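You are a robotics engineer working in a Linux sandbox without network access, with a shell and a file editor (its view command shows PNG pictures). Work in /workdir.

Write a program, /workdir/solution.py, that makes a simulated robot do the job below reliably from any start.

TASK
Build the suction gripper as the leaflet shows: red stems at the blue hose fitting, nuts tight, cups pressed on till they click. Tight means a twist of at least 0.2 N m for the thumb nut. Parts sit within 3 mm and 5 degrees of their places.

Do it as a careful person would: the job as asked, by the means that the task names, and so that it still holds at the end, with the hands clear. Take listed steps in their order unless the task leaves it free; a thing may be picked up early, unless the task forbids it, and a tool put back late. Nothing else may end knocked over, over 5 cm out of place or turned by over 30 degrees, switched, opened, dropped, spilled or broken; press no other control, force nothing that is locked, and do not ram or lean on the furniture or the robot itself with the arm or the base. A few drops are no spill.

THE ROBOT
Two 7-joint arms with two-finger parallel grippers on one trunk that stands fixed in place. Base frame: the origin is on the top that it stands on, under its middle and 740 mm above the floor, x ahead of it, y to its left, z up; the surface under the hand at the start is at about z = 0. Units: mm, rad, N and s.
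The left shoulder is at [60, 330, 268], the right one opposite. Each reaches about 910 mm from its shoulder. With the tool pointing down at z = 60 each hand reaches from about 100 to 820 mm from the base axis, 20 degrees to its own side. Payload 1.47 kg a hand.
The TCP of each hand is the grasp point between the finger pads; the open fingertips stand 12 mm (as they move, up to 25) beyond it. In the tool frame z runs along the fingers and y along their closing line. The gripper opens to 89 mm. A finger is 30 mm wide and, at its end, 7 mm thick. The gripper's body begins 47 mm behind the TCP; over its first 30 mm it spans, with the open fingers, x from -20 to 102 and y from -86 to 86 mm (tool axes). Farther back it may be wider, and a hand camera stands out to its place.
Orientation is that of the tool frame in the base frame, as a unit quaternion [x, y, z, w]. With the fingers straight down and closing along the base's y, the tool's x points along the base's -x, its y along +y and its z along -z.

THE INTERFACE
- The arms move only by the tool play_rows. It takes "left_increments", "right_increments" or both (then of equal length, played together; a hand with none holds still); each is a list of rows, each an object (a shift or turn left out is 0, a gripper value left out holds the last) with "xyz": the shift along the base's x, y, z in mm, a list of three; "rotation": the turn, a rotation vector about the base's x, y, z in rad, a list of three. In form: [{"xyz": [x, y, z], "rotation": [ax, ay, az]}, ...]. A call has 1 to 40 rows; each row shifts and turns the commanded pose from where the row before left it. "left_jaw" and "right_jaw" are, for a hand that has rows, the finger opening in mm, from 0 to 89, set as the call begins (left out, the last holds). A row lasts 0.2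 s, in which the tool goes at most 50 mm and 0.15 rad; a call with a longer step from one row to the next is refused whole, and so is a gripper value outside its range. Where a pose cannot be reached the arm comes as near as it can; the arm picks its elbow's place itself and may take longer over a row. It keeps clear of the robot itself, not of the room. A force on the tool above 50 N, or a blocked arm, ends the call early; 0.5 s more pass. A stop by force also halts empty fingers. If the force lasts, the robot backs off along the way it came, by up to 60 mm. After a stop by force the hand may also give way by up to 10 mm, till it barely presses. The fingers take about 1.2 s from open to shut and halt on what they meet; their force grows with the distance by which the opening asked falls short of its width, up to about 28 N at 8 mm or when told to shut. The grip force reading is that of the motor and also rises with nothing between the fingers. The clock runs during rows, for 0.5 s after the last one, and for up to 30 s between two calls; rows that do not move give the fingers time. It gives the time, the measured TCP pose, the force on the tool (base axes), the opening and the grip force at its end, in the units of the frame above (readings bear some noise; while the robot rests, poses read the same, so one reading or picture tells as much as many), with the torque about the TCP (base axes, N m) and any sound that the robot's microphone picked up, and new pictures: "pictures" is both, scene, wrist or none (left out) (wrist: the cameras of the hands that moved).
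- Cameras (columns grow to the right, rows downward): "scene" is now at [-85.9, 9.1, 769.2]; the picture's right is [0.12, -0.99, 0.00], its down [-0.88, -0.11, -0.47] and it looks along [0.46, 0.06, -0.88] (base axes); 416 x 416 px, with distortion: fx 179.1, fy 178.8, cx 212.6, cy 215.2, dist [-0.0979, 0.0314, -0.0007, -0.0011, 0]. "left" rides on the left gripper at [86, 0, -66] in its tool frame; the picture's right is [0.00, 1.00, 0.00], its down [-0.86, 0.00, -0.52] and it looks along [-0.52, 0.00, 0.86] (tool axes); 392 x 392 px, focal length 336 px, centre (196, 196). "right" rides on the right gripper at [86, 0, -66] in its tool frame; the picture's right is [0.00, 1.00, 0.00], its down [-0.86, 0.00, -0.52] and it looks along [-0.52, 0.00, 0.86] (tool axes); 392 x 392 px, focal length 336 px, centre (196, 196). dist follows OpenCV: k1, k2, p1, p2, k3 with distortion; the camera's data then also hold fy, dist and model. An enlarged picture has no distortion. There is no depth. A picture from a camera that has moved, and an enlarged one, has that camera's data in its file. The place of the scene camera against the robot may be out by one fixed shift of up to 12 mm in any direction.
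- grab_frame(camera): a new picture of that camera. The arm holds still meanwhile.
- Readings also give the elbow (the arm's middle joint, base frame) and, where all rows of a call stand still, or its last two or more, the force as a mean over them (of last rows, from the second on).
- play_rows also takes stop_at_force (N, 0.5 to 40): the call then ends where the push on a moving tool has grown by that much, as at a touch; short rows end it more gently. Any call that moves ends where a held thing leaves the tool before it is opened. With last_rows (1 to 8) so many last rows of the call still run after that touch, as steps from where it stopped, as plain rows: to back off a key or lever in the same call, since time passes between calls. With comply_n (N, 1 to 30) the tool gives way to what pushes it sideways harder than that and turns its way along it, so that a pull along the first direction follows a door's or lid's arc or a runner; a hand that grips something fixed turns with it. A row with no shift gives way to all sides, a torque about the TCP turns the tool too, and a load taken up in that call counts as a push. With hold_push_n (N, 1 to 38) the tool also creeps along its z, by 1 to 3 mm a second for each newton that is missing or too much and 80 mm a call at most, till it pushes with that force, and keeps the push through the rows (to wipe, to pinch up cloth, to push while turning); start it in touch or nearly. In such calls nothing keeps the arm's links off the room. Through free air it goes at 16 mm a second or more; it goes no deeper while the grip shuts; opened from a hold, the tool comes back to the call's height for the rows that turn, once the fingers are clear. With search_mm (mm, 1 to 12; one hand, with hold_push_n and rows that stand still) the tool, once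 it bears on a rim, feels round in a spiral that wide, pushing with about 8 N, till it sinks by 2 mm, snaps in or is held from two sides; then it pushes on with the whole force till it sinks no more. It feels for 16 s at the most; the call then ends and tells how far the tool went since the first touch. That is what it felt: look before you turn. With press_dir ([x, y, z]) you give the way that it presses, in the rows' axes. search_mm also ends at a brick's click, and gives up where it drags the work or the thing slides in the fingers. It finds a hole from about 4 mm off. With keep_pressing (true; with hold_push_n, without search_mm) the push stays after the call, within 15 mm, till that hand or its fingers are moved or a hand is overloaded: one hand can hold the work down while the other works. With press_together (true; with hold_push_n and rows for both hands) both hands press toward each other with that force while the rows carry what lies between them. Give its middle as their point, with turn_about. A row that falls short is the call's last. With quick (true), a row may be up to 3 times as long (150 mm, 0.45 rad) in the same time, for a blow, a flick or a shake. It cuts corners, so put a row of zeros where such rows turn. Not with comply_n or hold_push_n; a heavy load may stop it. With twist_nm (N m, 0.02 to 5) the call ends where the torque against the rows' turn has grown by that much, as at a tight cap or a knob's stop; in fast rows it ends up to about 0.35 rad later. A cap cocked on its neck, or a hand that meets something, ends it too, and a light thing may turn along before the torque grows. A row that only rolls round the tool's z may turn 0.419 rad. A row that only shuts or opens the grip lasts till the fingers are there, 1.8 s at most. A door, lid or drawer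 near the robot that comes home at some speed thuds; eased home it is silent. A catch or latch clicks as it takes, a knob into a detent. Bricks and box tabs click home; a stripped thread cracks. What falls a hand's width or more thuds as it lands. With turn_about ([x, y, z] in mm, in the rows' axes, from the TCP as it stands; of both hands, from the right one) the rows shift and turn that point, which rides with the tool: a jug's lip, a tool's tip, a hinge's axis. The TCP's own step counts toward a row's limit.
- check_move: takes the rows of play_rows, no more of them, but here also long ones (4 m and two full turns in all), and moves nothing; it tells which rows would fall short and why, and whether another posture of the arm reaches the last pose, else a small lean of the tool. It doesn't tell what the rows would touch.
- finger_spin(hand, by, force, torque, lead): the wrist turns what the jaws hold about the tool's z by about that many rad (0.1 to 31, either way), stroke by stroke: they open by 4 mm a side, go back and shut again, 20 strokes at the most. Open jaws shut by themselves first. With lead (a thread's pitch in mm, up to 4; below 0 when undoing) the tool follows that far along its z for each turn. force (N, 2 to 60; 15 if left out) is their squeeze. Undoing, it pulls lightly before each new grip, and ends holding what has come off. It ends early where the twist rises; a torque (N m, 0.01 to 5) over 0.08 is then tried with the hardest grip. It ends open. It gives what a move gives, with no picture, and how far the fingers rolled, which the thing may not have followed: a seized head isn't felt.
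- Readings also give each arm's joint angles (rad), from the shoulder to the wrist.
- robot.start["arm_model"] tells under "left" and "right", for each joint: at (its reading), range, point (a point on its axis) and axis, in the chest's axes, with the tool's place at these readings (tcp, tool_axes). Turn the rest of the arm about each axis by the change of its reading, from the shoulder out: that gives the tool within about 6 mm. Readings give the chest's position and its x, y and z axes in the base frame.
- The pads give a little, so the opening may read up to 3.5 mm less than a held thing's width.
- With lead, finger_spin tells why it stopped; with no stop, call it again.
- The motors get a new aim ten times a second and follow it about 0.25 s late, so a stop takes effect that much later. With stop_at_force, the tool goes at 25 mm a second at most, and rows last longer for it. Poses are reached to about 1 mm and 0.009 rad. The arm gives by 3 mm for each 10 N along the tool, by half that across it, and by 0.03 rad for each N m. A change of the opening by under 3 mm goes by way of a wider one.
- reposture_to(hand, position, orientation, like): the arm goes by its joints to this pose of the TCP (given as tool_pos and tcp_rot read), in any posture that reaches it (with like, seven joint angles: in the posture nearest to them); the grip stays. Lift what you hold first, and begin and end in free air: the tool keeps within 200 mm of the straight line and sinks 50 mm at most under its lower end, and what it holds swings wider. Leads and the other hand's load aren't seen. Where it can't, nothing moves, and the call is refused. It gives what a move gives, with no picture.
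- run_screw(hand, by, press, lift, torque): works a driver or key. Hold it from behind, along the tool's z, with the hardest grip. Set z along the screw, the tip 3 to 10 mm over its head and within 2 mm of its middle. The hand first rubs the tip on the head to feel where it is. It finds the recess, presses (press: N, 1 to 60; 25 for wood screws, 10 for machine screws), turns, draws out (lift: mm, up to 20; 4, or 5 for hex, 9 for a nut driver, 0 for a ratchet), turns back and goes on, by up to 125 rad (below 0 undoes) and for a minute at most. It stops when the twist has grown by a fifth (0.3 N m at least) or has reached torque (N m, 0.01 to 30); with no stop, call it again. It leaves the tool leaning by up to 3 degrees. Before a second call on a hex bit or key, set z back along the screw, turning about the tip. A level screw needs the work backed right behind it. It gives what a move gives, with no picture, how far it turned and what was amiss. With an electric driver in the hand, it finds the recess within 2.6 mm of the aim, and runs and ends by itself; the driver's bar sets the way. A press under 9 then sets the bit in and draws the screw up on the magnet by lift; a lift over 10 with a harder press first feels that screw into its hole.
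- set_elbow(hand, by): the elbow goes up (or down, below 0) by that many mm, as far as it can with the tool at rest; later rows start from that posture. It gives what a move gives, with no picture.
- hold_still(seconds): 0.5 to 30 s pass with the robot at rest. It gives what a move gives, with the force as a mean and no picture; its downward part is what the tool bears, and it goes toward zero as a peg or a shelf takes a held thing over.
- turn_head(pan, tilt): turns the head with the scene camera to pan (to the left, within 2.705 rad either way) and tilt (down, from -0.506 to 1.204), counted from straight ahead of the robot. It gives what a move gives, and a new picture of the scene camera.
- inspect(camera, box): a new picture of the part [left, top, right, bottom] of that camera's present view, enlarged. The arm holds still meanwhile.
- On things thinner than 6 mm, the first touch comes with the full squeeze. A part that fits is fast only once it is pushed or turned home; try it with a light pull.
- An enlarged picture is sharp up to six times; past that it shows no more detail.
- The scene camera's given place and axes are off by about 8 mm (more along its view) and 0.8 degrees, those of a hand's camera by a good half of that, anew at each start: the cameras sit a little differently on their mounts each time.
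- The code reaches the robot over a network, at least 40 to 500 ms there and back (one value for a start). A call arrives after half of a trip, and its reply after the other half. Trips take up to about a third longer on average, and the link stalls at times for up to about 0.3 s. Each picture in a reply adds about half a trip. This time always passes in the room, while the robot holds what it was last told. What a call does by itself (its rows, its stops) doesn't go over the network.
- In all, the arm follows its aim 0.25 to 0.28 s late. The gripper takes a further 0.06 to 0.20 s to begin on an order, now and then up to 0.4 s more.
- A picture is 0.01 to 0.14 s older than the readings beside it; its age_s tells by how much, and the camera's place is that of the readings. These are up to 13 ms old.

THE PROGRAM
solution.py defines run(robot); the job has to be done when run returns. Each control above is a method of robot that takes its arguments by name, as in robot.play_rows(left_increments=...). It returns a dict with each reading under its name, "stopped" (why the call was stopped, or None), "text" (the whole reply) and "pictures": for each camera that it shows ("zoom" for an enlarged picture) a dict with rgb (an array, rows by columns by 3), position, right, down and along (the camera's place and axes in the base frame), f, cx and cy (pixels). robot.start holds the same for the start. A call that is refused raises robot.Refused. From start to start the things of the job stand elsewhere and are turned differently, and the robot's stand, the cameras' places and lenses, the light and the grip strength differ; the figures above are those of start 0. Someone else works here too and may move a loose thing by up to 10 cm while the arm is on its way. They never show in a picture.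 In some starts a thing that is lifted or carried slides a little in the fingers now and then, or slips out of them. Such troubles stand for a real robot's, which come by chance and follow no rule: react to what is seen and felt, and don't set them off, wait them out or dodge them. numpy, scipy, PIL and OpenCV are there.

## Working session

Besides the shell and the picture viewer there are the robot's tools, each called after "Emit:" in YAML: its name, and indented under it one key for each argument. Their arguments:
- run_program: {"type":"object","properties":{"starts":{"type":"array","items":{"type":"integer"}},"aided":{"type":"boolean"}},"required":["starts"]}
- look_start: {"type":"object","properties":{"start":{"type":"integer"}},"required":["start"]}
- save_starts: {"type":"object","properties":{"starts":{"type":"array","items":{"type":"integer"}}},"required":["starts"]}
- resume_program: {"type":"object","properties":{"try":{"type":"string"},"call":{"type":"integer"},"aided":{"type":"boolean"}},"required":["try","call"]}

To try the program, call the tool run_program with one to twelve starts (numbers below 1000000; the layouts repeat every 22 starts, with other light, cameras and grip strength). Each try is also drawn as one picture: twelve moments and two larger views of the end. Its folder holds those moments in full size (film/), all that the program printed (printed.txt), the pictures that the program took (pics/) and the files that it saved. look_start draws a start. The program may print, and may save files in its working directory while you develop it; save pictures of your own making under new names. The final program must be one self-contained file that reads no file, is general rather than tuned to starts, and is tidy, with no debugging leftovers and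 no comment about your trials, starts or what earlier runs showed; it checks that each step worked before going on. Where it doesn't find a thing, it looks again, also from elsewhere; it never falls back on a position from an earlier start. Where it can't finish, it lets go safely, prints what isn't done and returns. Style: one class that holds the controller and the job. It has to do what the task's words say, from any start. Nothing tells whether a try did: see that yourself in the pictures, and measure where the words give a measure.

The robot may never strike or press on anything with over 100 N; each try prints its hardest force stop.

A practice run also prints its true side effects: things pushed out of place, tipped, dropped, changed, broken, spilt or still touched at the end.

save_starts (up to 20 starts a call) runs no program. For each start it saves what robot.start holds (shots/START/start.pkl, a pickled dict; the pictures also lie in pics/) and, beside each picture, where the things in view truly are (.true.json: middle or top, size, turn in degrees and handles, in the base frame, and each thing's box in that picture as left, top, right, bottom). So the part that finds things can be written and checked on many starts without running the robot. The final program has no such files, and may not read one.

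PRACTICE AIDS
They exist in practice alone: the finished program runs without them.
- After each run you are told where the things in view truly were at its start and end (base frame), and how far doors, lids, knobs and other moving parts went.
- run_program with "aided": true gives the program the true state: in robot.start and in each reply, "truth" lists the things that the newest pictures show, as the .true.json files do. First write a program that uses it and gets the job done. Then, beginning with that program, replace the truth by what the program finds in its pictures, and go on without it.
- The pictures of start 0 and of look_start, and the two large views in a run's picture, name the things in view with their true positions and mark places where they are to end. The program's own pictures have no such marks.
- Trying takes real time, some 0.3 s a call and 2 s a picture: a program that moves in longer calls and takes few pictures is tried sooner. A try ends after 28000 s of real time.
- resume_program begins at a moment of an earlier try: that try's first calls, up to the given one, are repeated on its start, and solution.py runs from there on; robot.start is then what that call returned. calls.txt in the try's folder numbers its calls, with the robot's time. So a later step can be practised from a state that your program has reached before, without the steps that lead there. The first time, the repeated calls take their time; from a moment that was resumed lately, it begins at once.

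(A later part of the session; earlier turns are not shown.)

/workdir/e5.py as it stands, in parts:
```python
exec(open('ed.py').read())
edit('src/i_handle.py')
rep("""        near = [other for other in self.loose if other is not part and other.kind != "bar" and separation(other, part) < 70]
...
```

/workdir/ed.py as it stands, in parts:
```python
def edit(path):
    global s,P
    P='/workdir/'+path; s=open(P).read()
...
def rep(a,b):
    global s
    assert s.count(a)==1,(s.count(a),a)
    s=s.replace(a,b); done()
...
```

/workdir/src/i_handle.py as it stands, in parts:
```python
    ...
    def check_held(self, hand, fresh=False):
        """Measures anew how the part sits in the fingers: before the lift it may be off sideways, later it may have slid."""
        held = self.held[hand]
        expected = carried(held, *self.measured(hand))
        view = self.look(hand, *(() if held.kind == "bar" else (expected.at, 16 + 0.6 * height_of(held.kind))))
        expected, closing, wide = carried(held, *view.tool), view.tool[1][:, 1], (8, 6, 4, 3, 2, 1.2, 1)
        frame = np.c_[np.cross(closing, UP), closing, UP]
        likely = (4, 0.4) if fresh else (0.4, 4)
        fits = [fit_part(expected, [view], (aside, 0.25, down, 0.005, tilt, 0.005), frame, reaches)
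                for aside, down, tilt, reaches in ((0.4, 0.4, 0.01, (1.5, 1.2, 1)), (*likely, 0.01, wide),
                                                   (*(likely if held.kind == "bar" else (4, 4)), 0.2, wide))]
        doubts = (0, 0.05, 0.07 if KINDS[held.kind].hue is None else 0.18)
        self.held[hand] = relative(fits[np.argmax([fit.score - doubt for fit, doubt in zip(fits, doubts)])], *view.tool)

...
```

```bash
cd /workdir && cat src/j_job.py src/z_run.py; cat build.py; cat x_dev.py x_a.py; cat ed.py
```

```text
    # ------------------------------------------------------------------------ putting the parts in
    def seat_pose(self, hand, held, seat, yaws=None, but=()):
        """The best tool pose that has the held part in its seat, as (cost, pose); the pose is None if there is none."""
        width, points = KINDS[held.kind].width, self.obstacles(but)
        pitch, best = righting_pitch(held), (np.inf, None)
        if yaws is None:
            yaws = heading(seat.axes[:, 0]) + (np.array([0, np.pi]) if seat.kind == "bar" else YAWS)
        for yaw in yaws:
            pose = np.r_[seat.at - tool_axes(yaw, pitch) @ held.at, yaw, pitch]
            effort = max(strain(hand, pose), strain(hand, pose + [0, 0, seat.entry + 15, 0, 0]))
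            roll = wrist_roll(hand, pose)
            cost = 2 * effort ** 2 + 12 * max(0, effort - 0.9) + 0.1 * abs(roll - wrist_roll(hand, self.pose(hand))) + abs(roll) * (seat.kind == "nut")
            if effort < 1.12 + 0.08 * (len(yaws) == 1) and cost < best[0]:
                room = room_at(hand_boxes(width, width + 9), pose + [0, 0, FREE_FALL * (seat.kind == "filter"), 0, 0], points, UP)
                if room > -1 - (len(yaws) == 1):
                    best = min(best, (cost + 3 / (2 + min(room, 10)), pose), key=lambda option: option[0])
        return best

    def above_seat(self, hand, seat):
        return carried(self.held[hand], *self.measured(hand)).at[2] - seat.at[2]

    def bring(self, hand, seat):
        """Carries the held part to just above where it enters. Returns whether it got there."""
        yaws = list(heading(seat.axes[:, 0]) + (np.array([0, np.pi]) if seat.kind == "bar" else YAWS))
        there = False
        for _ in range(5):
            pose = self.seat_pose(hand, self.held[hand], seat, yaws)[1]
            there = pose is not None and self.reach(hand, pose + [0, 0, seat.entry + 14, 0, 0], onward=[pose])
            if there or pose is None:
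                break
            yaws = [yaw for yaw in yaws if abs(wrap(yaw - pose[3])) > 0.4]
        self.check_held(hand)
        if not there:
            self.balks[hand] += 1
            return False
        held = self.held[hand]
        along = held.axes[:, 0] @ tool_axes(0, pose[4]).T
        final = self.seat_pose(hand, held, seat, [pose[3] - np.arctan(along[1] / along[0]) * (seat.kind == "bar")])[1]
        if final is None or abs(final[4] - pose[4]) > 0.3:
            return False
        foot = held.at - UP @ axes_of(final) * height_of(held.kind) / 2
        return not self.close_in(hand, final, foot, UP, seat.entry + np.array([8, 4, 1.5]), stop_at_force=5)

    def centre(self, hand, seat):
        """Nudges the held part until its foot is over the seat, a bar also in line with it."""
        for _ in range(5):
            part = carried(self.held[hand], *self.measured(hand))
            foot = part.at - part.axes[:, 2] / part.axes[2, 2] * height_of(part.kind) / 2
            by = (seat.at - foot) * [1, 1, 0]
            skew = np.arctan(np.tan(heading(seat.axes[:, 0]) - heading(part.axes[:, 0]))) * (seat.kind == "bar")
            if np.linalg.norm(by) + 0.6 * STUD_X * abs(skew) < 0.55:
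                return
            self.shift(hand, 0.7 * by, 1.5, spin=0.7 * skew * UP)

    def lower(self, hand, seat, rest):
        """Lowers the held part to `rest` above its seat, giving way where it rubs. Returns whether it got there."""
        for force in (4, 6, 6, 8, 8):
            before = self.above_seat(hand, seat)
            self.shift(hand, -UP * (before - rest + 2), 1.5, stop_at_force=force)
            now = self.above_seat(hand, seat)
            if now < rest + 1.2 or now > before - 1:
                break
        return now < rest + 1.2

    def press(self, hand, force, **options):
        self.play(hand, [(np.zeros(3), np.zeros(3))] * 4, hold_push_n=force, press_dir=(-UP).tolist(), **options)

    def put_in(self, hand, seat, feel):
        """Brings the held part home, a nut to the start of its thread; with `feel`, it may feel round for the hole."""
        rest, self.sounds = THREAD * (seat.kind == "nut"), ""

        def is_home():
            return -3 < self.above_seat(hand, seat) - rest < 1.5 + FREE_FALL * (seat.kind == "filter")

        self.centre(hand, seat)
        if seat.kind == "bar" and self.lower(hand, seat, STUD - SPACER + 4):
            self.centre(hand, seat)
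        if self.lower(hand, seat, rest):
            self.press(hand, 6)
        elif feel:
            self.press(hand, 8, search_mm=3)
        if seat.kind == "cup" and "snap" not in self.sounds and self.above_seat(hand, seat) < BARB - 2:
            self.press(hand, 18)
        if not is_home():
            self.check_held(hand)
        return is_home() and (seat.kind != "cup" or "snap" in self.sounds)

    def roll_range(self, hand, pose):
        """The highest and the lowest yaw to which the hand can roll from this pose."""
        boxes, points, ends = self.boxes(hand)[2:], self.obstacles(), []
        for way in (0.2, -0.2):
            end = pose
            for step in (pose + [0, 0, 0, k * way, 0] for k in range(1, 26)):
                within = np.sign(way) * (wrist_roll(hand, pose) + step[3] - pose[3]) < 2.5
                if not within or gaps(boxes, step, points).min() < 4 or self.elbow_room(hand, [step]) < -25:
                    break
                end = step
            ends.append(end[3])
        return ends

    def twist_home(self, hand, by):
        """With the hardest grip, turns a snug nut slowly on. Returns whether it bore a twist well over the one asked."""
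        for twist in (1.6 * TIGHT, 1.3 * TIGHT):
            self.set_jaw(hand, 0)
            if "torque" in (self.roll(hand, by, 0, 0.02, twist_nm=twist) or ""):
                return self.width(hand) > KINDS["nut"].width - 5
            self.set_jaw(hand, KINDS["nut"].width + 6)
        return False

    def tighten(self, hand, seat):
        """Starts the held nut on its thread, runs it down stroke by stroke and twists it. Returns whether it is tight."""
        self.play(hand, [(np.zeros(3), -0.13 * UP)] * 12, hold_push_n=4, twist_nm=0.15,
                  turn_about=(self.measured(hand)[1] @ self.held[hand].at).tolist())
        width, self.held[hand], snug = KINDS["nut"].width, None, False
        self.set_jaw(hand, width + 10)
        middle = np.array([0, 0, fingertip(width) - 4])
        pose = np.r_[seat.at + UP * middle[2], self.pose(hand)[3], 0]
        self.close_in(hand, pose, middle, UP, (0,))
        first, last = self.roll_range(hand, pose)
        for _ in range(int(3 * np.pi * THREAD / LEAD / max(first - last, 1)) + 4):
            self.roll(hand, first - self.pose(hand)[3], width + 10)
            self.close_in(hand, np.r_[pose[:3], first, 0], middle, UP, (0,))
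            if snug and self.twist_home(hand, -min(0.6, (first - last) / 2)):
                return True
            snug = self.roll(hand, last - self.pose(hand)[3], width - 4, twist_nm=TIGHT / 2)
        return False

    def install(self, number):
        """One go at filling a seat. Returns whether the part was left in it."""
        seat = self.seats[number]
        hand = self.fetch(seat)
        for attempt in range(3):
            if not self.bring(hand, seat):
                break
            if self.put_in(hand, seat, feel=attempt > 0 or seat.kind != "bar"):
                fast = seat.kind != "nut" or self.tighten(hand, seat)
                self.let_go(hand, KINDS[seat.kind].width + 9, UP, max(45, seat.entry + 20))
                self.fitted[number] = seat
                if self.confirm(hand, number) and not fast:
                    self.slack_nuts += 1
                return number in self.fitted
            self.shift(hand, UP * max(5.0, seat.entry + 14 - self.above_seat(hand, seat)), 3)
        self.check_held(hand)
        self.set_down(hand)
        return False

    # ------------------------------------------------------------------------ checking the work
    def confirm(self, hand, number):
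        """Looks whether a part is in its seat, in doubt from other sides too; if it is not, the seat is open again."""
        seat = self.seats[number]
        distance, radius = (250, None) if seat.kind == "bar" else (170, 50)
        view = self.look(hand, seat.at if radius else None, radius)
        for yaw in (*(self.pose(hand)[3] + np.array([1.0, -1.0, 2.5])), None):
            if view is not None and sits_in(seat, view):
                return True
            if yaw is not None:
                view = self.go_and_look(hand, seat.at, distance, yaw, view, radius)
        del self.fitted[number]
        self.strays.append(seat)
        return False

    def review(self):
        """Confirms all the fitted parts that are not yet covered."""
        middle = np.r_[self.manifold[:2], PLATE_Z + 20]
        numbers = [number for number, seat in self.fitted.items() if seat.cover not in self.fitted]
        first = self.nearest_hand(middle)
        hand = next((hand for hand in (first, OTHER[first]) if numbers and self.go_and_look(hand, middle, 270)), first)
        for number in numbers:
            self.confirm(hand, number)

    # ------------------------------------------------------------------------ the job
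    def build(self):
        self.find_bench()
        for hand in sorted(SHOULDER, key=lambda hand: np.linalg.norm(self.pose(hand)[:2] - self.manifold[:2])):
            self.calibrate(hand)
        self.survey()
        self.seats = seats_on(self.manifold)
        self.fill_seats()

    def open_seats(self):
        return [number for number in range(len(self.seats)) if number not in self.fitted]

    def fill_seats(self):
        setbacks = 0
        while self.open_seats():
            number = self.open_seats()[0]
            try:
                done = self.install(number)
            except InterruptedError:
                done = False
                self.lift_empty_hands()
            setbacks += not done
            if setbacks > 25:
                raise RuntimeError(f"a {self.seats[number].kind} would not go into its place")
            if done:
                self.balks.clear()
            if not done or number in STEP_ENDS:
                self.review()
            while self.strays:
                self.track_down(self.strays.pop(0))

    def lift_empty_hands(self):
        for hand in SHOULDER:
            if self.held[hand] is None and self.pose(hand)[2] < 150:
                self.let_go(hand, self.width(hand) + 9, UP, 70)

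    def withdraw(self):
        """Sets down what is still held, and takes both hands clear of the work."""
        for hand in SHOULDER:
            if self.held[hand] is not None:
                with suppress(InterruptedError):
                    self.set_down(hand)
        self.lift_empty_hands()
        if self.fixed is not None:
            self.stand_clear()

    def run(self):
        for step in (self.build, self.withdraw):
            try:
                step()
            except (RuntimeError, self.robot.Refused) as trouble:
                print(f"Stopped: {trouble}.")
        missing = [self.seats[number].kind for number in self.open_seats()] if self.seats else ["all parts"]
        print("Not fitted: " + ", ".join(missing) + "." if missing else "All parts of the suction gripper are fitted.")
        if self.slack_nuts:
            print(f"Not shown to be tight: {self.slack_nuts} of the nuts.")


def run(robot):
    Builder(robot).run()
import sys,glob
parts=sys.argv[1:]
src=''.join(open(f).read() for f in sorted(glob.glob('src/[a-y]_*.py')))
for p in parts: src+=open(p).read()
open('solution.py','w').write(src)
compile(src,'solution.py','exec')
print(len(src.splitlines()),'lines')


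# ---- development harness
import pickle, base64, zlib, time, traceback
NAME={'dust filter':'filter','long stem':'red stem','short stem':'grey stem','clamp bar':'bar','thumb nut':'nut','suction cup':'cup'}
np.set_printoptions(precision=2,suppress=True,linewidth=200)
def show(p): return 'None' if p is None else '%s %s T%.0f s%.2f'%(p.kind,p.at.round(1),np.degrees(tilt_of(p)),p.score)
class Counting:
    def __init__(s,r): s.r=r; s.n=0; s.start=r.start; s.Refused=r.Refused
    def __getattr__(s,k):
        def f(**a):
            s.n+=1
            r=getattr(s.r,k)(**a)
            if k=='check_move' and 'fall short' in r['text']: s.log('  check:',r['text'][r['text'].find('('):][:150])
            return r
        return f
KEYS='aim mount pairs held scene_shift manifold leaflet board loose fitted cluttered failed_grips taken_from seats strays balks'.split()
class Dev(Builder):
    def __init__(s,robot):
        super().__init__(Counting(robot)); s.views=[]; s.joints=[]; s.truth={}; s.states={}; s.depth=0; s.out=open('log.txt','w'); s.t0=time.time(); s.robot.log=s.log
    def log(s,*a):
        print('%4d %6.1f '%(s.robot.n,s.readings['t'])+' '*s.depth,*a,file=s.out,flush=True)
    def call(s,control,**a):
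        if time.time()-s.t0>s.cap: s.cap+=300; raise RuntimeError('wall clock')
        r=super().call(control,**a)
        for o in r.get('truth') or []:
            if o['name'] in NAME: s.last_truth=r['truth']
        if control not in('grab_frame','inspect'):
            s.joints.append((s.robot.n,control,*[(r[h+'_tool_pos'],r[h+'_elbow'],r[h+'_joint angles'],r[h+'_tcp_rot']) for h in SHOULDER],r['t']))
            h='left' if 'left_increments' in a or a.get('hand')=='left' else 'right'
            opt={k:v for k,v in a.items() if 'increments' not in k and k not in('press_dir','turn_about')}
            if r.get('stopped') or 'hold_push_n' in a or control=='finger_spin' or 'twist_nm' in a or 'heard' in r['text'].lower():
                extra=[l.split('; the commanded')[0] for l in r['text'].splitlines() if not l.startswith(('t:','left_','right_','chest','head','left joints','right joints'))]
                s.log('  >',control,opt,'|',' '.join(extra).replace('the force on the tool changed by as much as was asked','force')[:420],'| F',r[h+'_wrist_force'],'M',r[h+'_moment'],'w',r[h+'_grip_width'],'z',r[h+'_tool_pos'][2])
        return r
    def keep(s,v):
        d={k:x for k,x in vars(v).items() if k not in('rgb','cache')}
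        d.update(jpg=cv2.imencode('.png',v.rgb.astype(np.uint8))[1].tobytes(),n=s.robot.n,truth=s.readings.get('truth'),held=pickle.loads(pickle.dumps(s.held)),why=s.why[-1] if s.why else '')
        s.views.append(d); return v
    why=[]; cap=4200
    def look(s,*a,**k): return s.keep(super().look(*a,**k))
    def look_from_head(s,*a,**k): return s.keep(super().look_from_head(*a,**k))
    def true(s,p):
        T=[o for o in getattr(s,'last_truth',[]) if NAME.get(o['name'])==p.kind]
        if not T: return ''
        o=min(T,key=lambda o:np.linalg.norm(p.at-o['centre'])); return 'true-err %s T%d'%((p.at-o['centre']).round(1),o['tilt'])
    def state(s):
        d={k:getattr(s,k) for k in KEYS}; d['head']=Record(**{**vars(s.head),'rgb':np.empty((416,416,0)),'cache':{}}); d['n']=s.robot.n
        d['readings']={k:v for k,v in s.readings.items() if k not in('pictures','truth','arm_model','text')}
        return pickle.dumps(d)
    def restore(s,blob):
        d=pickle.loads(zlib.decompress(base64.b64decode(blob))); s.robot.n=d.pop('n'); r=d.pop('readings'); vars(s).update(d); s.readings={**r,**s.readings}
        s.fixed=fixed_points(s.manifold,s.leaflet); s.seats=seats_on(s.manifold); s.fitted={n:s.seats[n] for n in s.fitted}
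def traced(name,before=None,after=None,state=False):
    base=getattr(Builder,name)
    def f(s,*a,**k):
        if state: s.states[(name,s.robot.n)]=s.state()
        if before: s.log(name,before(s,*a,**k))
        s.depth+=1; s.why.append(name)
        try: r=base(s,*a,**k)
        except InterruptedError:
            if name=='install': s.log('SLIPPED',show(s.strays[-1]))
            raise
        finally: s.depth-=1; s.why.pop()
        if after: s.log(name,'->',after(s,r,*a,**k))
        return r
    setattr(Dev,name,f)
traced('calibrate',None,lambda s,r,h:(h,s.manifold))
traced('survey',None,lambda s,r:'leaflet %s board %s\n'%(s.leaflet,s.board and (s.board.at,round(np.degrees(heading(s.board.axes[:,0]))),round(s.board.score,2)))+'\n'.join('        '+show(p) for p in s.loose))
traced('install',lambda s,n:'%d %s real %.0f'%(n,show(s.seats[n]),time.time()-s.t0),lambda s,r,n:r,True)
traced('tighten',None,lambda s,r,h,seat:'%s M %s z %.1f'%(r,s.readings[h+'_moment'],s.measured(h)[0][2]),True)
traced('review',lambda s:'',None,True)
traced('track_down',lambda s,p:show(p),lambda s,r,p:'; '.join(show(q)+' '+s.true(q) for q in s.loose if q.kind==p.kind),True)
traced('search',lambda s,k,near,most=None:(k,near,most),lambda s,r,k,near,most=None:[show(p) for p in s.loose if p.kind==k])
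traced('examine',None,lambda s,r,p,h,yaw=None:'%s %s %s %s'%(r,h,show(p),s.true(p)))
traced('take',None,lambda s,r,p,g:'%s direct %s %s pose %s jaw %.0f cost %.1f w %.1f'%(r,g.direct,g.hand,g.pose,g.jaw,g.cost,s.width(g.hand)))
traced('check_held',None,lambda s,r,h,fresh=0:'at %s axis %s %s'%(s.held[h].at,s.held[h].axes[:,2].round(3),s.true(carried(s.held[h],*s.measured(h)))))
traced('set_down',lambda s,h:h,lambda s,r,h:show(s.loose[-1])+' pitch %.2f'%s.pose(h)[4])
traced('bring',None,lambda s,r,h,seat:'%s %s'%(r,s.held[h] and (carried(s.held[h],*s.measured(h)).at-seat.at)))
traced('put_in',None,lambda s,r,h,seat,feel:'%s %s'%(r,s.held[h] and (carried(s.held[h],*s.measured(h)).at-seat.at)),True)
traced('confirm',None,lambda s,r,h,n:'%d %s %s'%(n,r,s.true(s.seats[n])))
_travel=Builder.travel
def travel(s,h,goal,*a,**k):
    r=_travel(s,h,goal,*a,**k)
    if not r: s.log('travel failed',h,goal,'strain %.2f'%strain(h,goal))
    return r
Dev.travel=travel
def harness(robot,body,blob=None):
    b=Dev(robot)
    try:
        if blob: b.restore(blob)
        body(b)
    except Exception:
        b.log(traceback.format_exc()); print(traceback.format_exc()[-500:])
    b.states[('end',b.robot.n)]=b.state()
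    print('fitted',len(b.fitted),'real',round(time.time()-b.t0))
    pickle.dump(dict(views=b.views,joints=b.joints,states=b.states,m=b.manifold,leaflet=b.leaflet),open('dev.pkl','wb'))
def run(robot):
    harness(robot,lambda b:b.run())
def edit(path):
    global s,P
    P='/workdir/'+path; s=open(P).read()
def done(): open(P,'w').write(s)
def rep(a,b):
    global s
    assert s.count(a)==1,(s.count(a),a)
    s=s.replace(a,b); done()
def between(a,b,new):
    global s
    i=s.index(a); j=s.index(b,i) if b else len(s)
    s=s[:i]+new+s[j:]; done()
```

```bash
cd /workdir && cp -r src src_v5 && python - <<'E'
exec(open('ed.py').read())
edit('src/i_handle.py')
rep('''                for aside, down, tilt, reaches in ((0.4, 0.4, 0.01, (1.5, 1.2, 1)), (*likely, 0.01, wide),
                                                   (*(likely if held.kind == "bar" else (4, 4)), 0.2, wide))]''',
'''                for aside, down, tilt, reaches in ((0.4, 0.4, 0.01, wide[-3:]), (*likely, 0.01, wide), (*likely, 0.2, wide))]''')
rep("wide[-3:]","(1.5, 1.2, 1)")
E
sed -n 84,98p src/i_handle.py; python build.py x_dev.py x_a.py
```

```text
    def check_held(self, hand, fresh=False):
        """Measures anew how the part sits in the fingers: before the lift it may be off sideways, later it may have slid."""
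        held = self.held[hand]
        expected = carried(held, *self.measured(hand))
        view = self.look(hand, *(() if held.kind == "bar" else (expected.at, 16 + 0.6 * height_of(held.kind))))
        expected, closing, wide = carried(held, *view.tool), view.tool[1][:, 1], (8, 6, 4, 3, 2, 1.2, 1)
        frame = np.c_[np.cross(closing, UP), closing, UP]
        likely = (4, 0.4) if fresh else (0.4, 4)
        fits = [fit_part(expected, [view], (aside, 0.25, down, 0.005, tilt, 0.005), frame, reaches)
                for aside, down, tilt, reaches in ((0.4, 0.4, 0.01, (1.5, 1.2, 1)), (*likely, 0.01, wide), (*likely, 0.2, wide))]
        doubts = (0, 0.05, 0.07 if KINDS[held.kind].hue is None else 0.18)
        self.held[hand] = relative(fits[np.argmax([fit.score - doubt for fit, doubt in zip(fits, doubts)])], *view.tool)

    def let_go(self, hand, jaw, way=UP, distance=45):
2074 lines
```

Emit:
run_program:
  starts: [17,18,19,0,1,4,10,11]
  aided: true

```text
start 17: the program ran to its end; ended at 1585 s after 999 calls; force stops 0; side effects: none; picture: runs/028_start17/film.png
truly, at the start (base frame, mm): dust filter middle [351.0, -63.0, 9.0], turned 94.0 degrees; long stem middle [348.0, -448.0, 34.0], turned 106.0 degrees; long stem middle [307.0, -241.0, 34.0], turned -5.0 degrees; short stem middle [363.0, -390.0, 25.0], turned 85.0 degrees; short stem middle [251.0, -509.0, 25.0], turned 144.0 degrees; clamp bar middle [386.0, 315.0, 5.0], turned 69.0 degrees; clamp bar middle [412.0, -241.0, 5.0], turned 85.0 degrees; thumb nut middle [257.0, -269.0, 9.0], turned 95.0 degrees; suction cup middle [269.0, 362.0, 13.0], turned -86.0 degrees; thumb nut middle [222.0, -337.0, 9.0], turned 169.0 degrees; suction cup middle [330.0, 296.0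, 13.0], turned -10.0 degrees; thumb nut middle [189.0, -399.0, 9.0], turned 4.0 degrees; suction cup middle [330.0, 162.0, 16.0], turned 77.0 degrees; thumb nut middle [267.0, -432.0, 9.0], turned -17.0 degrees; suction cup middle [371.0, 113.0, 13.0], turned 44.0 degrees; leaflet middle [562.0, -82.0, 133.0], turned -92.0 degrees
truly, at the end (base frame, mm): long stem middle [282.0, -24.0, 82.0], turned -179.0 degrees; long stem middle [222.0, -23.0, 82.0], turned -5.0 degrees; short stem middle [222.0, -95.0, 73.0], turned 145.0 degrees; clamp bar middle [283.0, -60.0, 67.0], turned 90.0 degrees; clamp bar middle [222.0, -59.0, 67.0], turned -90.0 degrees; thumb nut middle [222.0, 34.0, 81.0], turned 132.0 degrees; suction cup middle [282.0, -24.0, 119.0], turned -146.0 degrees; thumb nut middle [282.0, 34.0, 81.0], turned -139.0 degrees; suction cup middle [222.0, -95.0, 101.0], turned -40.0 degrees; thumb nut middle [282.0, -154.0, 81.0], turned 41.0 degrees; suction cup middle [222.0, -23.0, 119.0], turned -109.0 degrees; thumb nut middle [222.0, -154.0, 81.0], turned 11.0 degrees; suction cup middle [282.0, -96.0, 101.0], turned 14.0 degrees; parts board middle [250.0, 211.0, 9.0], turned -89.0 degrees; steel parts dish middle [587.0, 390.0, 21.0], turned -90.0 degrees; torch middle [617.0, -500.0, 22.0], turned -104.0 degrees
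All parts of the suction gripper are fitted.
fitted 18 real 1567

start 18: the program ran to its end; ended at 1722 s after 1065 calls; force stops 0; side effects: none; picture: runs/028_start18/film.png
truly, at the start (base frame, mm): long stem middle [279.0, -104.0, 34.0], turned 62.0 degrees; long stem middle [327.0, 51.0, 34.0], turned 164.0 degrees; short stem middle [194.0, 56.0, 25.0], turned -2.0 degrees; dust filter middle [488.0, 321.0, 9.0], turned 39.0 degrees; short stem middle [335.0, -229.0, 25.0], turned -95.0 degrees; clamp bar middle [481.0, 566.0, 5.0], turned -64.0 degrees; clamp bar middle [405.0, -40.0, 5.0], turned 98.0 degrees; thumb nut middle [144.0, 167.0, 9.0], turned -2.0 degrees; suction cup middle [419.0, 621.0, 13.0], turned 63.0 degrees; thumb nut middle [118.0, 6.0, 9.0], turned -1.0 degrees; suction cup middle [416.0, 532.0, 13.0], turned 8.0 degrees; thumb nut middle [84.0, -100.0, 9.0], turned 138.0 degrees; suction cup middle [497.0, 441.0, 13.0], turned 33.0 degrees; thumb nut middle [167.0, -135.0, 9.0], turned 72.0 degrees; suction cup middle [475.0, 367.0, 13.0], turned 156.0 degrees; parts board middle [292.0, 475.0, 9.0], turned -90.0 degrees
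truly, at the end (base frame, mm): long stem middle [332.0, 226.0, 82.0], turned 77.0 degrees; long stem middle [272.0, 227.0, 82.0], turned 179.0 degrees; short stem middle [273.0, 154.0, 73.0], turned -3.0 degrees; short stem middle [332.0, 154.0, 73.0], turned -50.0 degrees; clamp bar middle [332.0, 190.0, 67.0], turned -90.0 degrees; clamp bar middle [272.0, 191.0, 67.0], turned 90.0 degrees; thumb nut middle [332.0, 96.0, 81.0], turned -97.0 degrees; suction cup middle [272.0, 227.0, 119.0], turned 25.0 degrees; thumb nut middle [272.0, 284.0, 81.0], turned -69.0 degrees; suction cup middle [332.0, 226.0, 119.0], turned -28.0 degrees; thumb nut middle [332.0, 284.0, 81.0], turned 145.0 degrees; suction cup middle [273.0, 154.0, 101.0], turned -42.0 degrees; thumb nut middle [272.0, 96.0, 81.0], turned -10.0 degrees; suction cup middle [332.0, 154.0, 101.0], turned 110.0 degrees; parts board middle [292.0, 475.0, 9.0], turned -90.0 degrees
All parts of the suction gripper are fitted.
fitted 18 real 1733

start 19: the program ran to its end; ended at 1589 s after 973 calls; force stops 0; side effects: none; picture: runs/028_start19/film.png
truly, at the start (base frame, mm): long stem middle [444.0, -324.0, 34.0], turned -65.0 degrees; long stem middle [440.0, -237.0, 34.0], turned -45.0 degrees; short stem middle [311.0, -372.0, 25.0], turned -95.0 degrees; short stem middle [328.0, -470.0, 25.0], turned -126.0 degrees; clamp bar middle [482.0, 190.0, 5.0], turned 92.0 degrees; clamp bar middle [499.0, -511.0, 5.0], turned 62.0 degrees; thumb nut middle [333.0, -264.0, 9.0], turned 116.0 degrees; suction cup middle [390.0, 251.0, 13.0], turned 29.0 degrees; thumb nut middle [256.0, -264.0, 9.0], turned 107.0 degrees; suction cup middle [398.0, 192.0, 13.0], turned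 8.0 degrees; thumb nut middle [214.0, -322.0, 9.0], turned 64.0 degrees; suction cup middle [364.0, 129.0, 15.0], turned 131.0 degrees; thumb nut middle [314.0, -539.0, 9.0], turned -100.0 degrees; suction cup middle [361.0, 77.0, 13.0], turned 89.0 degrees; parts board middle [292.0, 175.0, 9.0], turned -90.0 degrees; leaflet middle [613.0, -134.0, 133.0], turned -91.0 degrees
truly, at the end (base frame, mm): long stem middle [332.0, -75.0, 82.0], turned -20.0 degrees; long stem middle [272.0, -74.0, 82.0], turned 1.0 degrees; short stem middle [272.0, -146.0, 73.0], turned -50.0 degrees; short stem middle [332.0, -146.0, 73.0], turned -65.0 degrees; clamp bar middle [273.0, -111.0, 67.0], turned 90.0 degrees; clamp bar middle [332.0, -111.0, 67.0], turned 90.0 degrees; thumb nut middle [332.0, -16.0, 81.0], turned -132.0 degrees; suction cup middle [332.0, -75.0, 119.0], turned -16.0 degrees; thumb nut middle [272.0, -16.0, 81.0], turned 129.0 degrees; suction cup middle [272.0, -146.0, 101.0], turned 8.0 degrees; thumb nut middle [332.0, -204.0, 81.0], turned 30.0 degrees; suction cup middle [272.0, -74.0, 119.0], turned 115.0 degrees; thumb nut middle [272.0, -204.0, 81.0], turned -93.0 degrees; suction cup middle [332.0, -146.0, 101.0], turned 74.0 degrees; parts board middle [292.0, 175.0, 9.0], turned -90.0 degrees; steel parts dish middle [637.0, 340.0, 21.0], turned -90.0 degrees
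All parts of the suction gripper are fitted.
fitted 18 real 1584

start 0: the program ran to its end; ended at 1647 s after 1051 calls; force stops 0; side effects: none; picture: runs/028_start0/film.png
truly, at the start (base frame, mm): long stem middle [293.0, -268.0, 34.0], turned -106.0 degrees; long stem middle [338.0, -53.0, 34.0], turned 18.0 degrees; short stem middle [453.0, -208.0, 25.0], turned -21.0 degrees; short stem middle [476.0, -324.0, 25.0], turned 97.0 degrees; clamp bar middle [435.0, 354.0, 5.0], turned -100.0 degrees; clamp bar middle [407.0, -180.0, 5.0], turned -90.0 degrees; thumb nut middle [270.0, -47.0, 9.0], turned -45.0 degrees; thumb nut middle [291.0, -165.0, 9.0], turned -174.0 degrees; thumb nut middle [203.0, -161.0, 9.0], turned -67.0 degrees; suction cup middle [456.0, 315.0, 13.0], turned -63.0 degrees; thumb nut middle [215.0, -360.0, 9.0], turned -101.0 degrees; suction cup middle [398.0, 303.0, 13.0], turned -29.0 degrees; leaflet middle [602.0, 30.0, 133.0], turned -84.0 degrees; steel parts dish middle [637.0, 540.0, 21.0], turned -90.0 degrees; parts board middle [292.0, 375.0, 9.0], turned -90.0 degrees
truly, at the end (base frame, mm): long stem middle [332.0, 126.0, 82.0], turned -77.0 degrees; long stem middle [272.0, 125.0, 82.0], turned 49.0 degrees; short stem middle [272.0, 54.0, 73.0], turned 24.0 degrees; short stem middle [332.0, 54.0, 73.0], turned 156.0 degrees; clamp bar middle [332.0, 89.0, 67.0], turned -90.0 degrees; clamp bar middle [272.0, 90.0, 67.0], turned 90.0 degrees; thumb nut middle [272.0, 184.0, 81.0], turned -8.0 degrees; suction cup middle [272.0, 125.0, 119.0], turned 65.0 degrees; thumb nut middle [332.0, 184.0, 81.0], turned 164.0 degrees; suction cup middle [332.0, 126.0, 119.0], turned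 41.0 degrees; thumb nut middle [272.0, -4.0, 81.0], turned -162.0 degrees; suction cup middle [332.0, 54.0, 101.0], turned -93.0 degrees; thumb nut middle [332.0, -4.0, 81.0], turned -63.0 degrees; suction cup middle [272.0, 54.0, 101.0], turned -59.0 degrees; parts board middle [292.0, 375.0, 9.0], turned -90.0 degrees; torch middle [667.0, -350.0, 22.0], turned -104.0 degrees
All parts of the suction gripper are fitted.
fitted 18 real 1695

start 1: the program ran to its end; ended at 1477 s after 961 calls; force stops 0; side effects: none; picture: runs/028_start1/film.png
truly, at the start (base frame, mm): dust filter middle [474.0, -20.0, 9.0], turned -16.0 degrees; long stem middle [300.0, -361.0, 34.0], turned -42.0 degrees; short stem middle [343.0, -482.0, 25.0], turned 111.0 degrees; dust filter middle [484.0, -88.0, 9.0], turned -105.0 degrees; short stem middle [300.0, -495.0, 25.0], turned -86.0 degrees; clamp bar middle [407.0, 114.0, 5.0], turned -98.0 degrees; clamp bar middle [439.0, -496.0, 5.0], turned 94.0 degrees; suction cup middle [283.0, 142.0, 23.0], turned 17.0 degrees; suction cup middle [444.0, 172.0, 13.0], turned -70.0 degrees; thumb nut middle [362.0, -413.0, 9.0], turned -50.0 degrees; suction cup middle [392.0, 64.0, 23.0], turned -146.0 degrees; suction cup middle [385.0, -95.0, 13.0], turned -44.0 degrees; parts board middle [292.0, 75.0, 9.0], turned -90.0 degrees; leaflet middle [620.0, -196.0, 133.0], turned -92.0 degrees
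truly, at the end (base frame, mm): long stem middle [332.0, -174.0, 82.0], turned -24.0 degrees; long stem middle [273.0, -174.0, 82.0], turned 3.0 degrees; short stem middle [333.0, -246.0, 73.0], turned 156.0 degrees; short stem middle [273.0, -246.0, 73.0], turned -26.0 degrees; clamp bar middle [333.0, -211.0, 67.0], turned -90.0 degrees; clamp bar middle [273.0, -210.0, 67.0], turned 90.0 degrees; thumb nut middle [332.0, -116.0, 81.0], turned 9.0 degrees; suction cup middle [273.0, -174.0, 119.0], turned 2.0 degrees; thumb nut middle [332.0, -304.0, 81.0], turned 2.0 degrees; suction cup middle [332.0, -174.0, 119.0], turned -115.0 degrees; thumb nut middle [272.0, -116.0, 81.0], turned -28.0 degrees; suction cup middle [273.0, -246.0, 101.0], turned -175.0 degrees; thumb nut middle [272.0, -304.0, 81.0], turned 99.0 degrees; suction cup middle [333.0, -246.0, 101.0], turned -59.0 degrees; steel parts dish middle [637.0, 240.0, 21.0], turned -90.0 degrees; parts board middle [292.0, 75.0, 9.0], turned -90.0 degrees
All parts of the suction gripper are fitted.
fitted 18 real 1579

start 4: the program ran to its end; ended at 1763 s after 1136 calls; force stops 0; side effects: none; picture: runs/028_start4/film.png
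truly, at the start (base frame, mm): long stem middle [274.0, -474.0, 34.0], turned 166.0 degrees; long stem middle [142.0, -234.0, 34.0], turned -25.0 degrees; short stem middle [231.0, -246.0, 25.0], turned -77.0 degrees; short stem middle [335.0, -466.0, 25.0], turned 138.0 degrees; clamp bar middle [444.0, 151.0, 5.0], turned -82.0 degrees; clamp bar middle [447.0, -320.0, 5.0], turned -109.0 degrees; thumb nut middle [306.0, -251.0, 9.0], turned -89.0 degrees; suction cup middle [360.0, 290.0, 13.0], turned 58.0 degrees; thumb nut middle [352.0, -241.0, 9.0], turned -104.0 degrees; suction cup middle [404.0, 221.0, 13.0], turned 176.0 degrees; thumb nut middle [209.0, -397.0, 9.0], turned 121.0 degrees; suction cup middle [473.0, 125.0, 15.0], turned 92.0 degrees; suction cup middle [485.0, 47.0, 14.0], turned -62.0 degrees; parts board middle [292.0, 175.0, 9.0], turned -90.0 degrees; leaflet middle [617.0, -82.0, 133.0], turned -87.0 degrees
truly, at the end (base frame, mm): long stem middle [272.0, -75.0, 82.0], turned -103.0 degrees; long stem middle [332.0, -75.0, 82.0], turned -24.0 degrees; short stem middle [332.0, -146.0, 73.0], turned -62.0 degrees; short stem middle [272.0, -145.0, 73.0], turned -161.0 degrees; clamp bar middle [332.0, -111.0, 67.0], turned -90.0 degrees; clamp bar middle [273.0, -110.0, 67.0], turned -90.0 degrees; thumb nut middle [272.0, -16.0, 81.0], turned -82.0 degrees; suction cup middle [272.0, -75.0, 119.0], turned 12.0 degrees; thumb nut middle [332.0, -16.0, 81.0], turned -8.0 degrees; suction cup middle [332.0, -146.0, 101.0], turned 147.0 degrees; thumb nut middle [332.0, -204.0, 81.0], turned 173.0 degrees; suction cup middle [272.0, -145.0, 101.0], turned -2.0 degrees; thumb nut middle [272.0, -204.0, 81.0], turned 52.0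 degrees; suction cup middle [332.0, -75.0, 119.0], turned -140.0 degrees; parts board middle [292.0, 175.0, 9.0], turned -90.0 degrees; steel parts dish middle [637.0, 340.0, 21.0], turned -90.0 degrees
All parts of the suction gripper are fitted.
fitted 18 real 1883

start 10: the program ran to its end; ended at 1430 s after 974 calls; force stops 0; side effects: none; picture: runs/028_start10/film.png
truly, at the start (base frame, mm): long stem middle [383.0, -133.0, 34.0], turned 77.0 degrees; long stem middle [188.0, 64.0, 34.0], turned 23.0 degrees; dust filter middle [390.0, 162.0, 9.0], turned 94.0 degrees; short stem middle [314.0, -194.0, 25.0], turned 160.0 degrees; dust filter middle [466.0, 96.0, 9.0], turned -61.0 degrees; short stem middle [458.0, -247.0, 25.0], turned -113.0 degrees; clamp bar middle [439.0, 245.0, 5.0], turned -91.0 degrees; clamp bar middle [442.0, -73.0, 5.0], turned 93.0 degrees; thumb nut middle [296.0, -71.0, 9.0], turned 58.0 degrees; suction cup middle [256.0, 450.0, 23.0], turned -172.0 degrees; thumb nut middle [136.0, -225.0, 9.0], turned -146.0 degrees; suction cup middle [363.0, 398.0, 13.0], turned 105.0 degrees; thumb nut middle [361.0, -264.0, 9.0], turned -60.0 degrees; suction cup middle [459.0, 362.0, 13.0], turned -30.0 degrees; thumb nut middle [273.0, -258.0, 9.0], turned 154.0 degrees; suction cup middle [383.0, 327.0, 13.0], turned 127.0 degrees
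truly, at the end (base frame, mm): long stem middle [333.0, 126.0, 82.0], turned 106.0 degrees; long stem middle [272.0, 127.0, 82.0], turned 23.0 degrees; short stem middle [272.0, 55.0, 73.0], turned -170.0 degrees; short stem middle [332.0, 54.0, 73.0], turned -68.0 degrees; clamp bar middle [332.0, 90.0, 67.0], turned -90.0 degrees; clamp bar middle [272.0, 91.0, 67.0], turned -90.0 degrees; thumb nut middle [272.0, 184.0, 81.0], turned 175.0 degrees; suction cup middle [272.0, 127.0, 119.0], turned 113.0 degrees; thumb nut middle [332.0, -4.0, 81.0], turned 179.0 degrees; suction cup middle [333.0, 126.0, 119.0], turned 60.0 degrees; thumb nut middle [272.0, -4.0, 81.0], turned -52.0 degrees; suction cup middle [332.0, 54.0, 101.0], turned -30.0 degrees; thumb nut middle [332.0, 184.0, 81.0], turned -51.0 degrees; suction cup middle [272.0, 55.0, 101.0], turned 82.0 degrees; parts board middle [292.0, 375.0, 9.0], turned -90.0 degrees; torch middle [667.0, -350.0, 22.0], turned -104.0 degrees
All parts of the suction gripper are fitted.
fitted 18 real 1498

start 11: the program ran to its end; ended at 1711 s after 1094 calls; force stops 0; side effects: none; picture: runs/028_start11/film.png
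truly, at the start (base frame, mm): long stem middle [358.0, -382.0, 34.0], turned -16.0 degrees; dust filter middle [493.0, 148.0, 9.0], turned 31.0 degrees; long stem middle [237.0, -271.0, 34.0], turned 84.0 degrees; short stem middle [333.0, -268.0, 25.0], turned 155.0 degrees; short stem middle [418.0, -469.0, 25.0], turned 158.0 degrees; clamp bar middle [412.0, -60.0, 5.0], turned -106.0 degrees; clamp bar middle [429.0, -299.0, 5.0], turned -104.0 degrees; thumb nut middle [285.0, -296.0, 9.0], turned -98.0 degrees; suction cup middle [271.0, 296.0, 15.0], turned 3.0 degrees; thumb nut middle [156.0, -259.0, 9.0], turned 0.0 degrees; suction cup middle [214.0, 183.0, 23.0], turned 50.0 degrees; suction cup middle [439.0, 162.0, 13.0], turned -130.0 degrees; suction cup middle [318.0, 99.0, 13.0], turned 102.0 degrees; leaflet middle [594.0, -164.0, 133.0], turned -93.0 degrees; torch middle [667.0, -550.0, 22.0], turned -104.0 degrees; parts board middle [229.0, 168.0, 9.0], turned -81.0 degrees
truly, at the end (base frame, mm): long stem middle [272.0, -74.0, 82.0], turned 44.0 degrees; short stem middle [272.0, -146.0, 73.0], turned -175.0 degrees; short stem middle [331.0, -146.0, 73.0], turned -142.0 degrees; clamp bar middle [272.0, -110.0, 67.0], turned 90.0 degrees; clamp bar middle [332.0, -110.0, 67.0], turned -91.0 degrees; thumb nut middle [272.0, -16.0, 81.0], turned 28.0 degrees; suction cup middle [272.0, -74.0, 119.0], turned 140.0 degrees; thumb nut middle [332.0, -204.0, 81.0], turned 71.0 degrees; suction cup middle [272.0, -146.0, 101.0], turned 20.0 degrees; thumb nut middle [332.0, -16.0, 81.0], turned -109.0 degrees; suction cup middle [332.0, -73.0, 119.0], turned -160.0 degrees; thumb nut middle [272.0, -204.0, 81.0], turned -66.0 degrees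; suction cup middle [331.0, -146.0, 101.0], turned 86.0 degrees; parts board middle [229.0, 168.0, 9.0], turned -81.0 degrees; steel parts dish middle [637.0, 340.0, 21.0], turned -90.0 degrees
All parts of the suction gripper are fitted.
fitted 18 real 1750
```

```bash
cd /workdir && cat stats.py && python stats.py 028
```

```text
import sys,glob,re,numpy as np
for f in sorted(glob.glob('runs/%s*/log.txt'%sys.argv[1]),key=lambda f:int(re.search(r'start(\d+)',f)[1])):
    L=open(f).read().splitlines(); prev=None; kind=''; out=[]
    for i,l in enumerate(L):
        m=re.search(r'install (\d+) (\D+) \[',l)
        if m: kind=m[1]
        if 'examine ->' in l: prev=None
        m=re.search(r'check_held -> at \[(.*?)\] axis \[(.*?)\]',l)
        if m:
            a=np.array((m[1]+' '+m[2]).split(),float)
            if prev is not None and (np.linalg.norm(a[:3]-prev[:3])>1.5 or abs(a[3]-prev[3])>.04): out.append('slide@%s #%s %s'%(l.split()[0],kind,(a-prev)[[0,2,3]].round(1)))
            prev=a
        for k in ('install -> False','SLIPPED','take -> False','examine -> False','put_in -> False','bring -> False','tighten -> False','Traceback','thud','crack','passed its limit','search (','search_mm','fell short','blocked'):
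            if k in l: out.append('%s@%s #%s'%(k.replace(' -> False','!'),l.split()[0],kind))
        if re.search(r'confirm -> \d+ False',l): out.append('confirm!@%s #%s'%(l.split()[0],kind))
    print(f.split('/')[1],L[-1].split()[:2] if L else '',open(f.replace('log','printed')).read().strip()[-200:].replace('\n',' | '),'\n    ','; '.join(out[:30]))
028_start0 ['1048', '1640.9'] All parts of the suction gripper are fitted. | fitted 18 real 1695 
     take!@95 #0
028_start1 ['956', '1471.2'] All parts of the suction gripper are fitted. | fitted 18 real 1579 
     search_mm@104 #0
028_start4 ['1133', '1757.6'] All parts of the suction gripper are fitted. | fitted 18 real 1883 
     search_mm@213 #2; take!@674 #10; search_mm@770 #11; search_mm@861 #12
028_start10 ['970', '1424.6'] All parts of the suction gripper are fitted. | fitted 18 real 1498 
     search_mm@132 #1; search_mm@551 #10; search_mm@695 #12; examine!@928 #17
028_start11 ['1091', '1705.3'] All parts of the suction gripper are fitted. | fitted 18 real 1750 
     search_mm@168 #2; SLIPPED@296 #5; search (@308 #5; search_mm@628 #11; thud@946 #17; SLIPPED@946 #17; search (@974 #17
028_start17 ['995', '1577.1'] All parts of the suction gripper are fitted. | fitted 18 real 1567 
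     
028_start18 ['1062', '1715.7'] All parts of the suction gripper are fitted. | fitted 18 real 1733 
     search_mm@142 #1; search (@215 #3; thud@492 #9; SLIPPED@492 #9; search (@499 #9; search_mm@685 #11
028_start19 ['969', '1581.5'] All parts of the suction gripper are fitted. | fitted 18 real 1584 
     take!@200 #1; search_mm@231 #1
```

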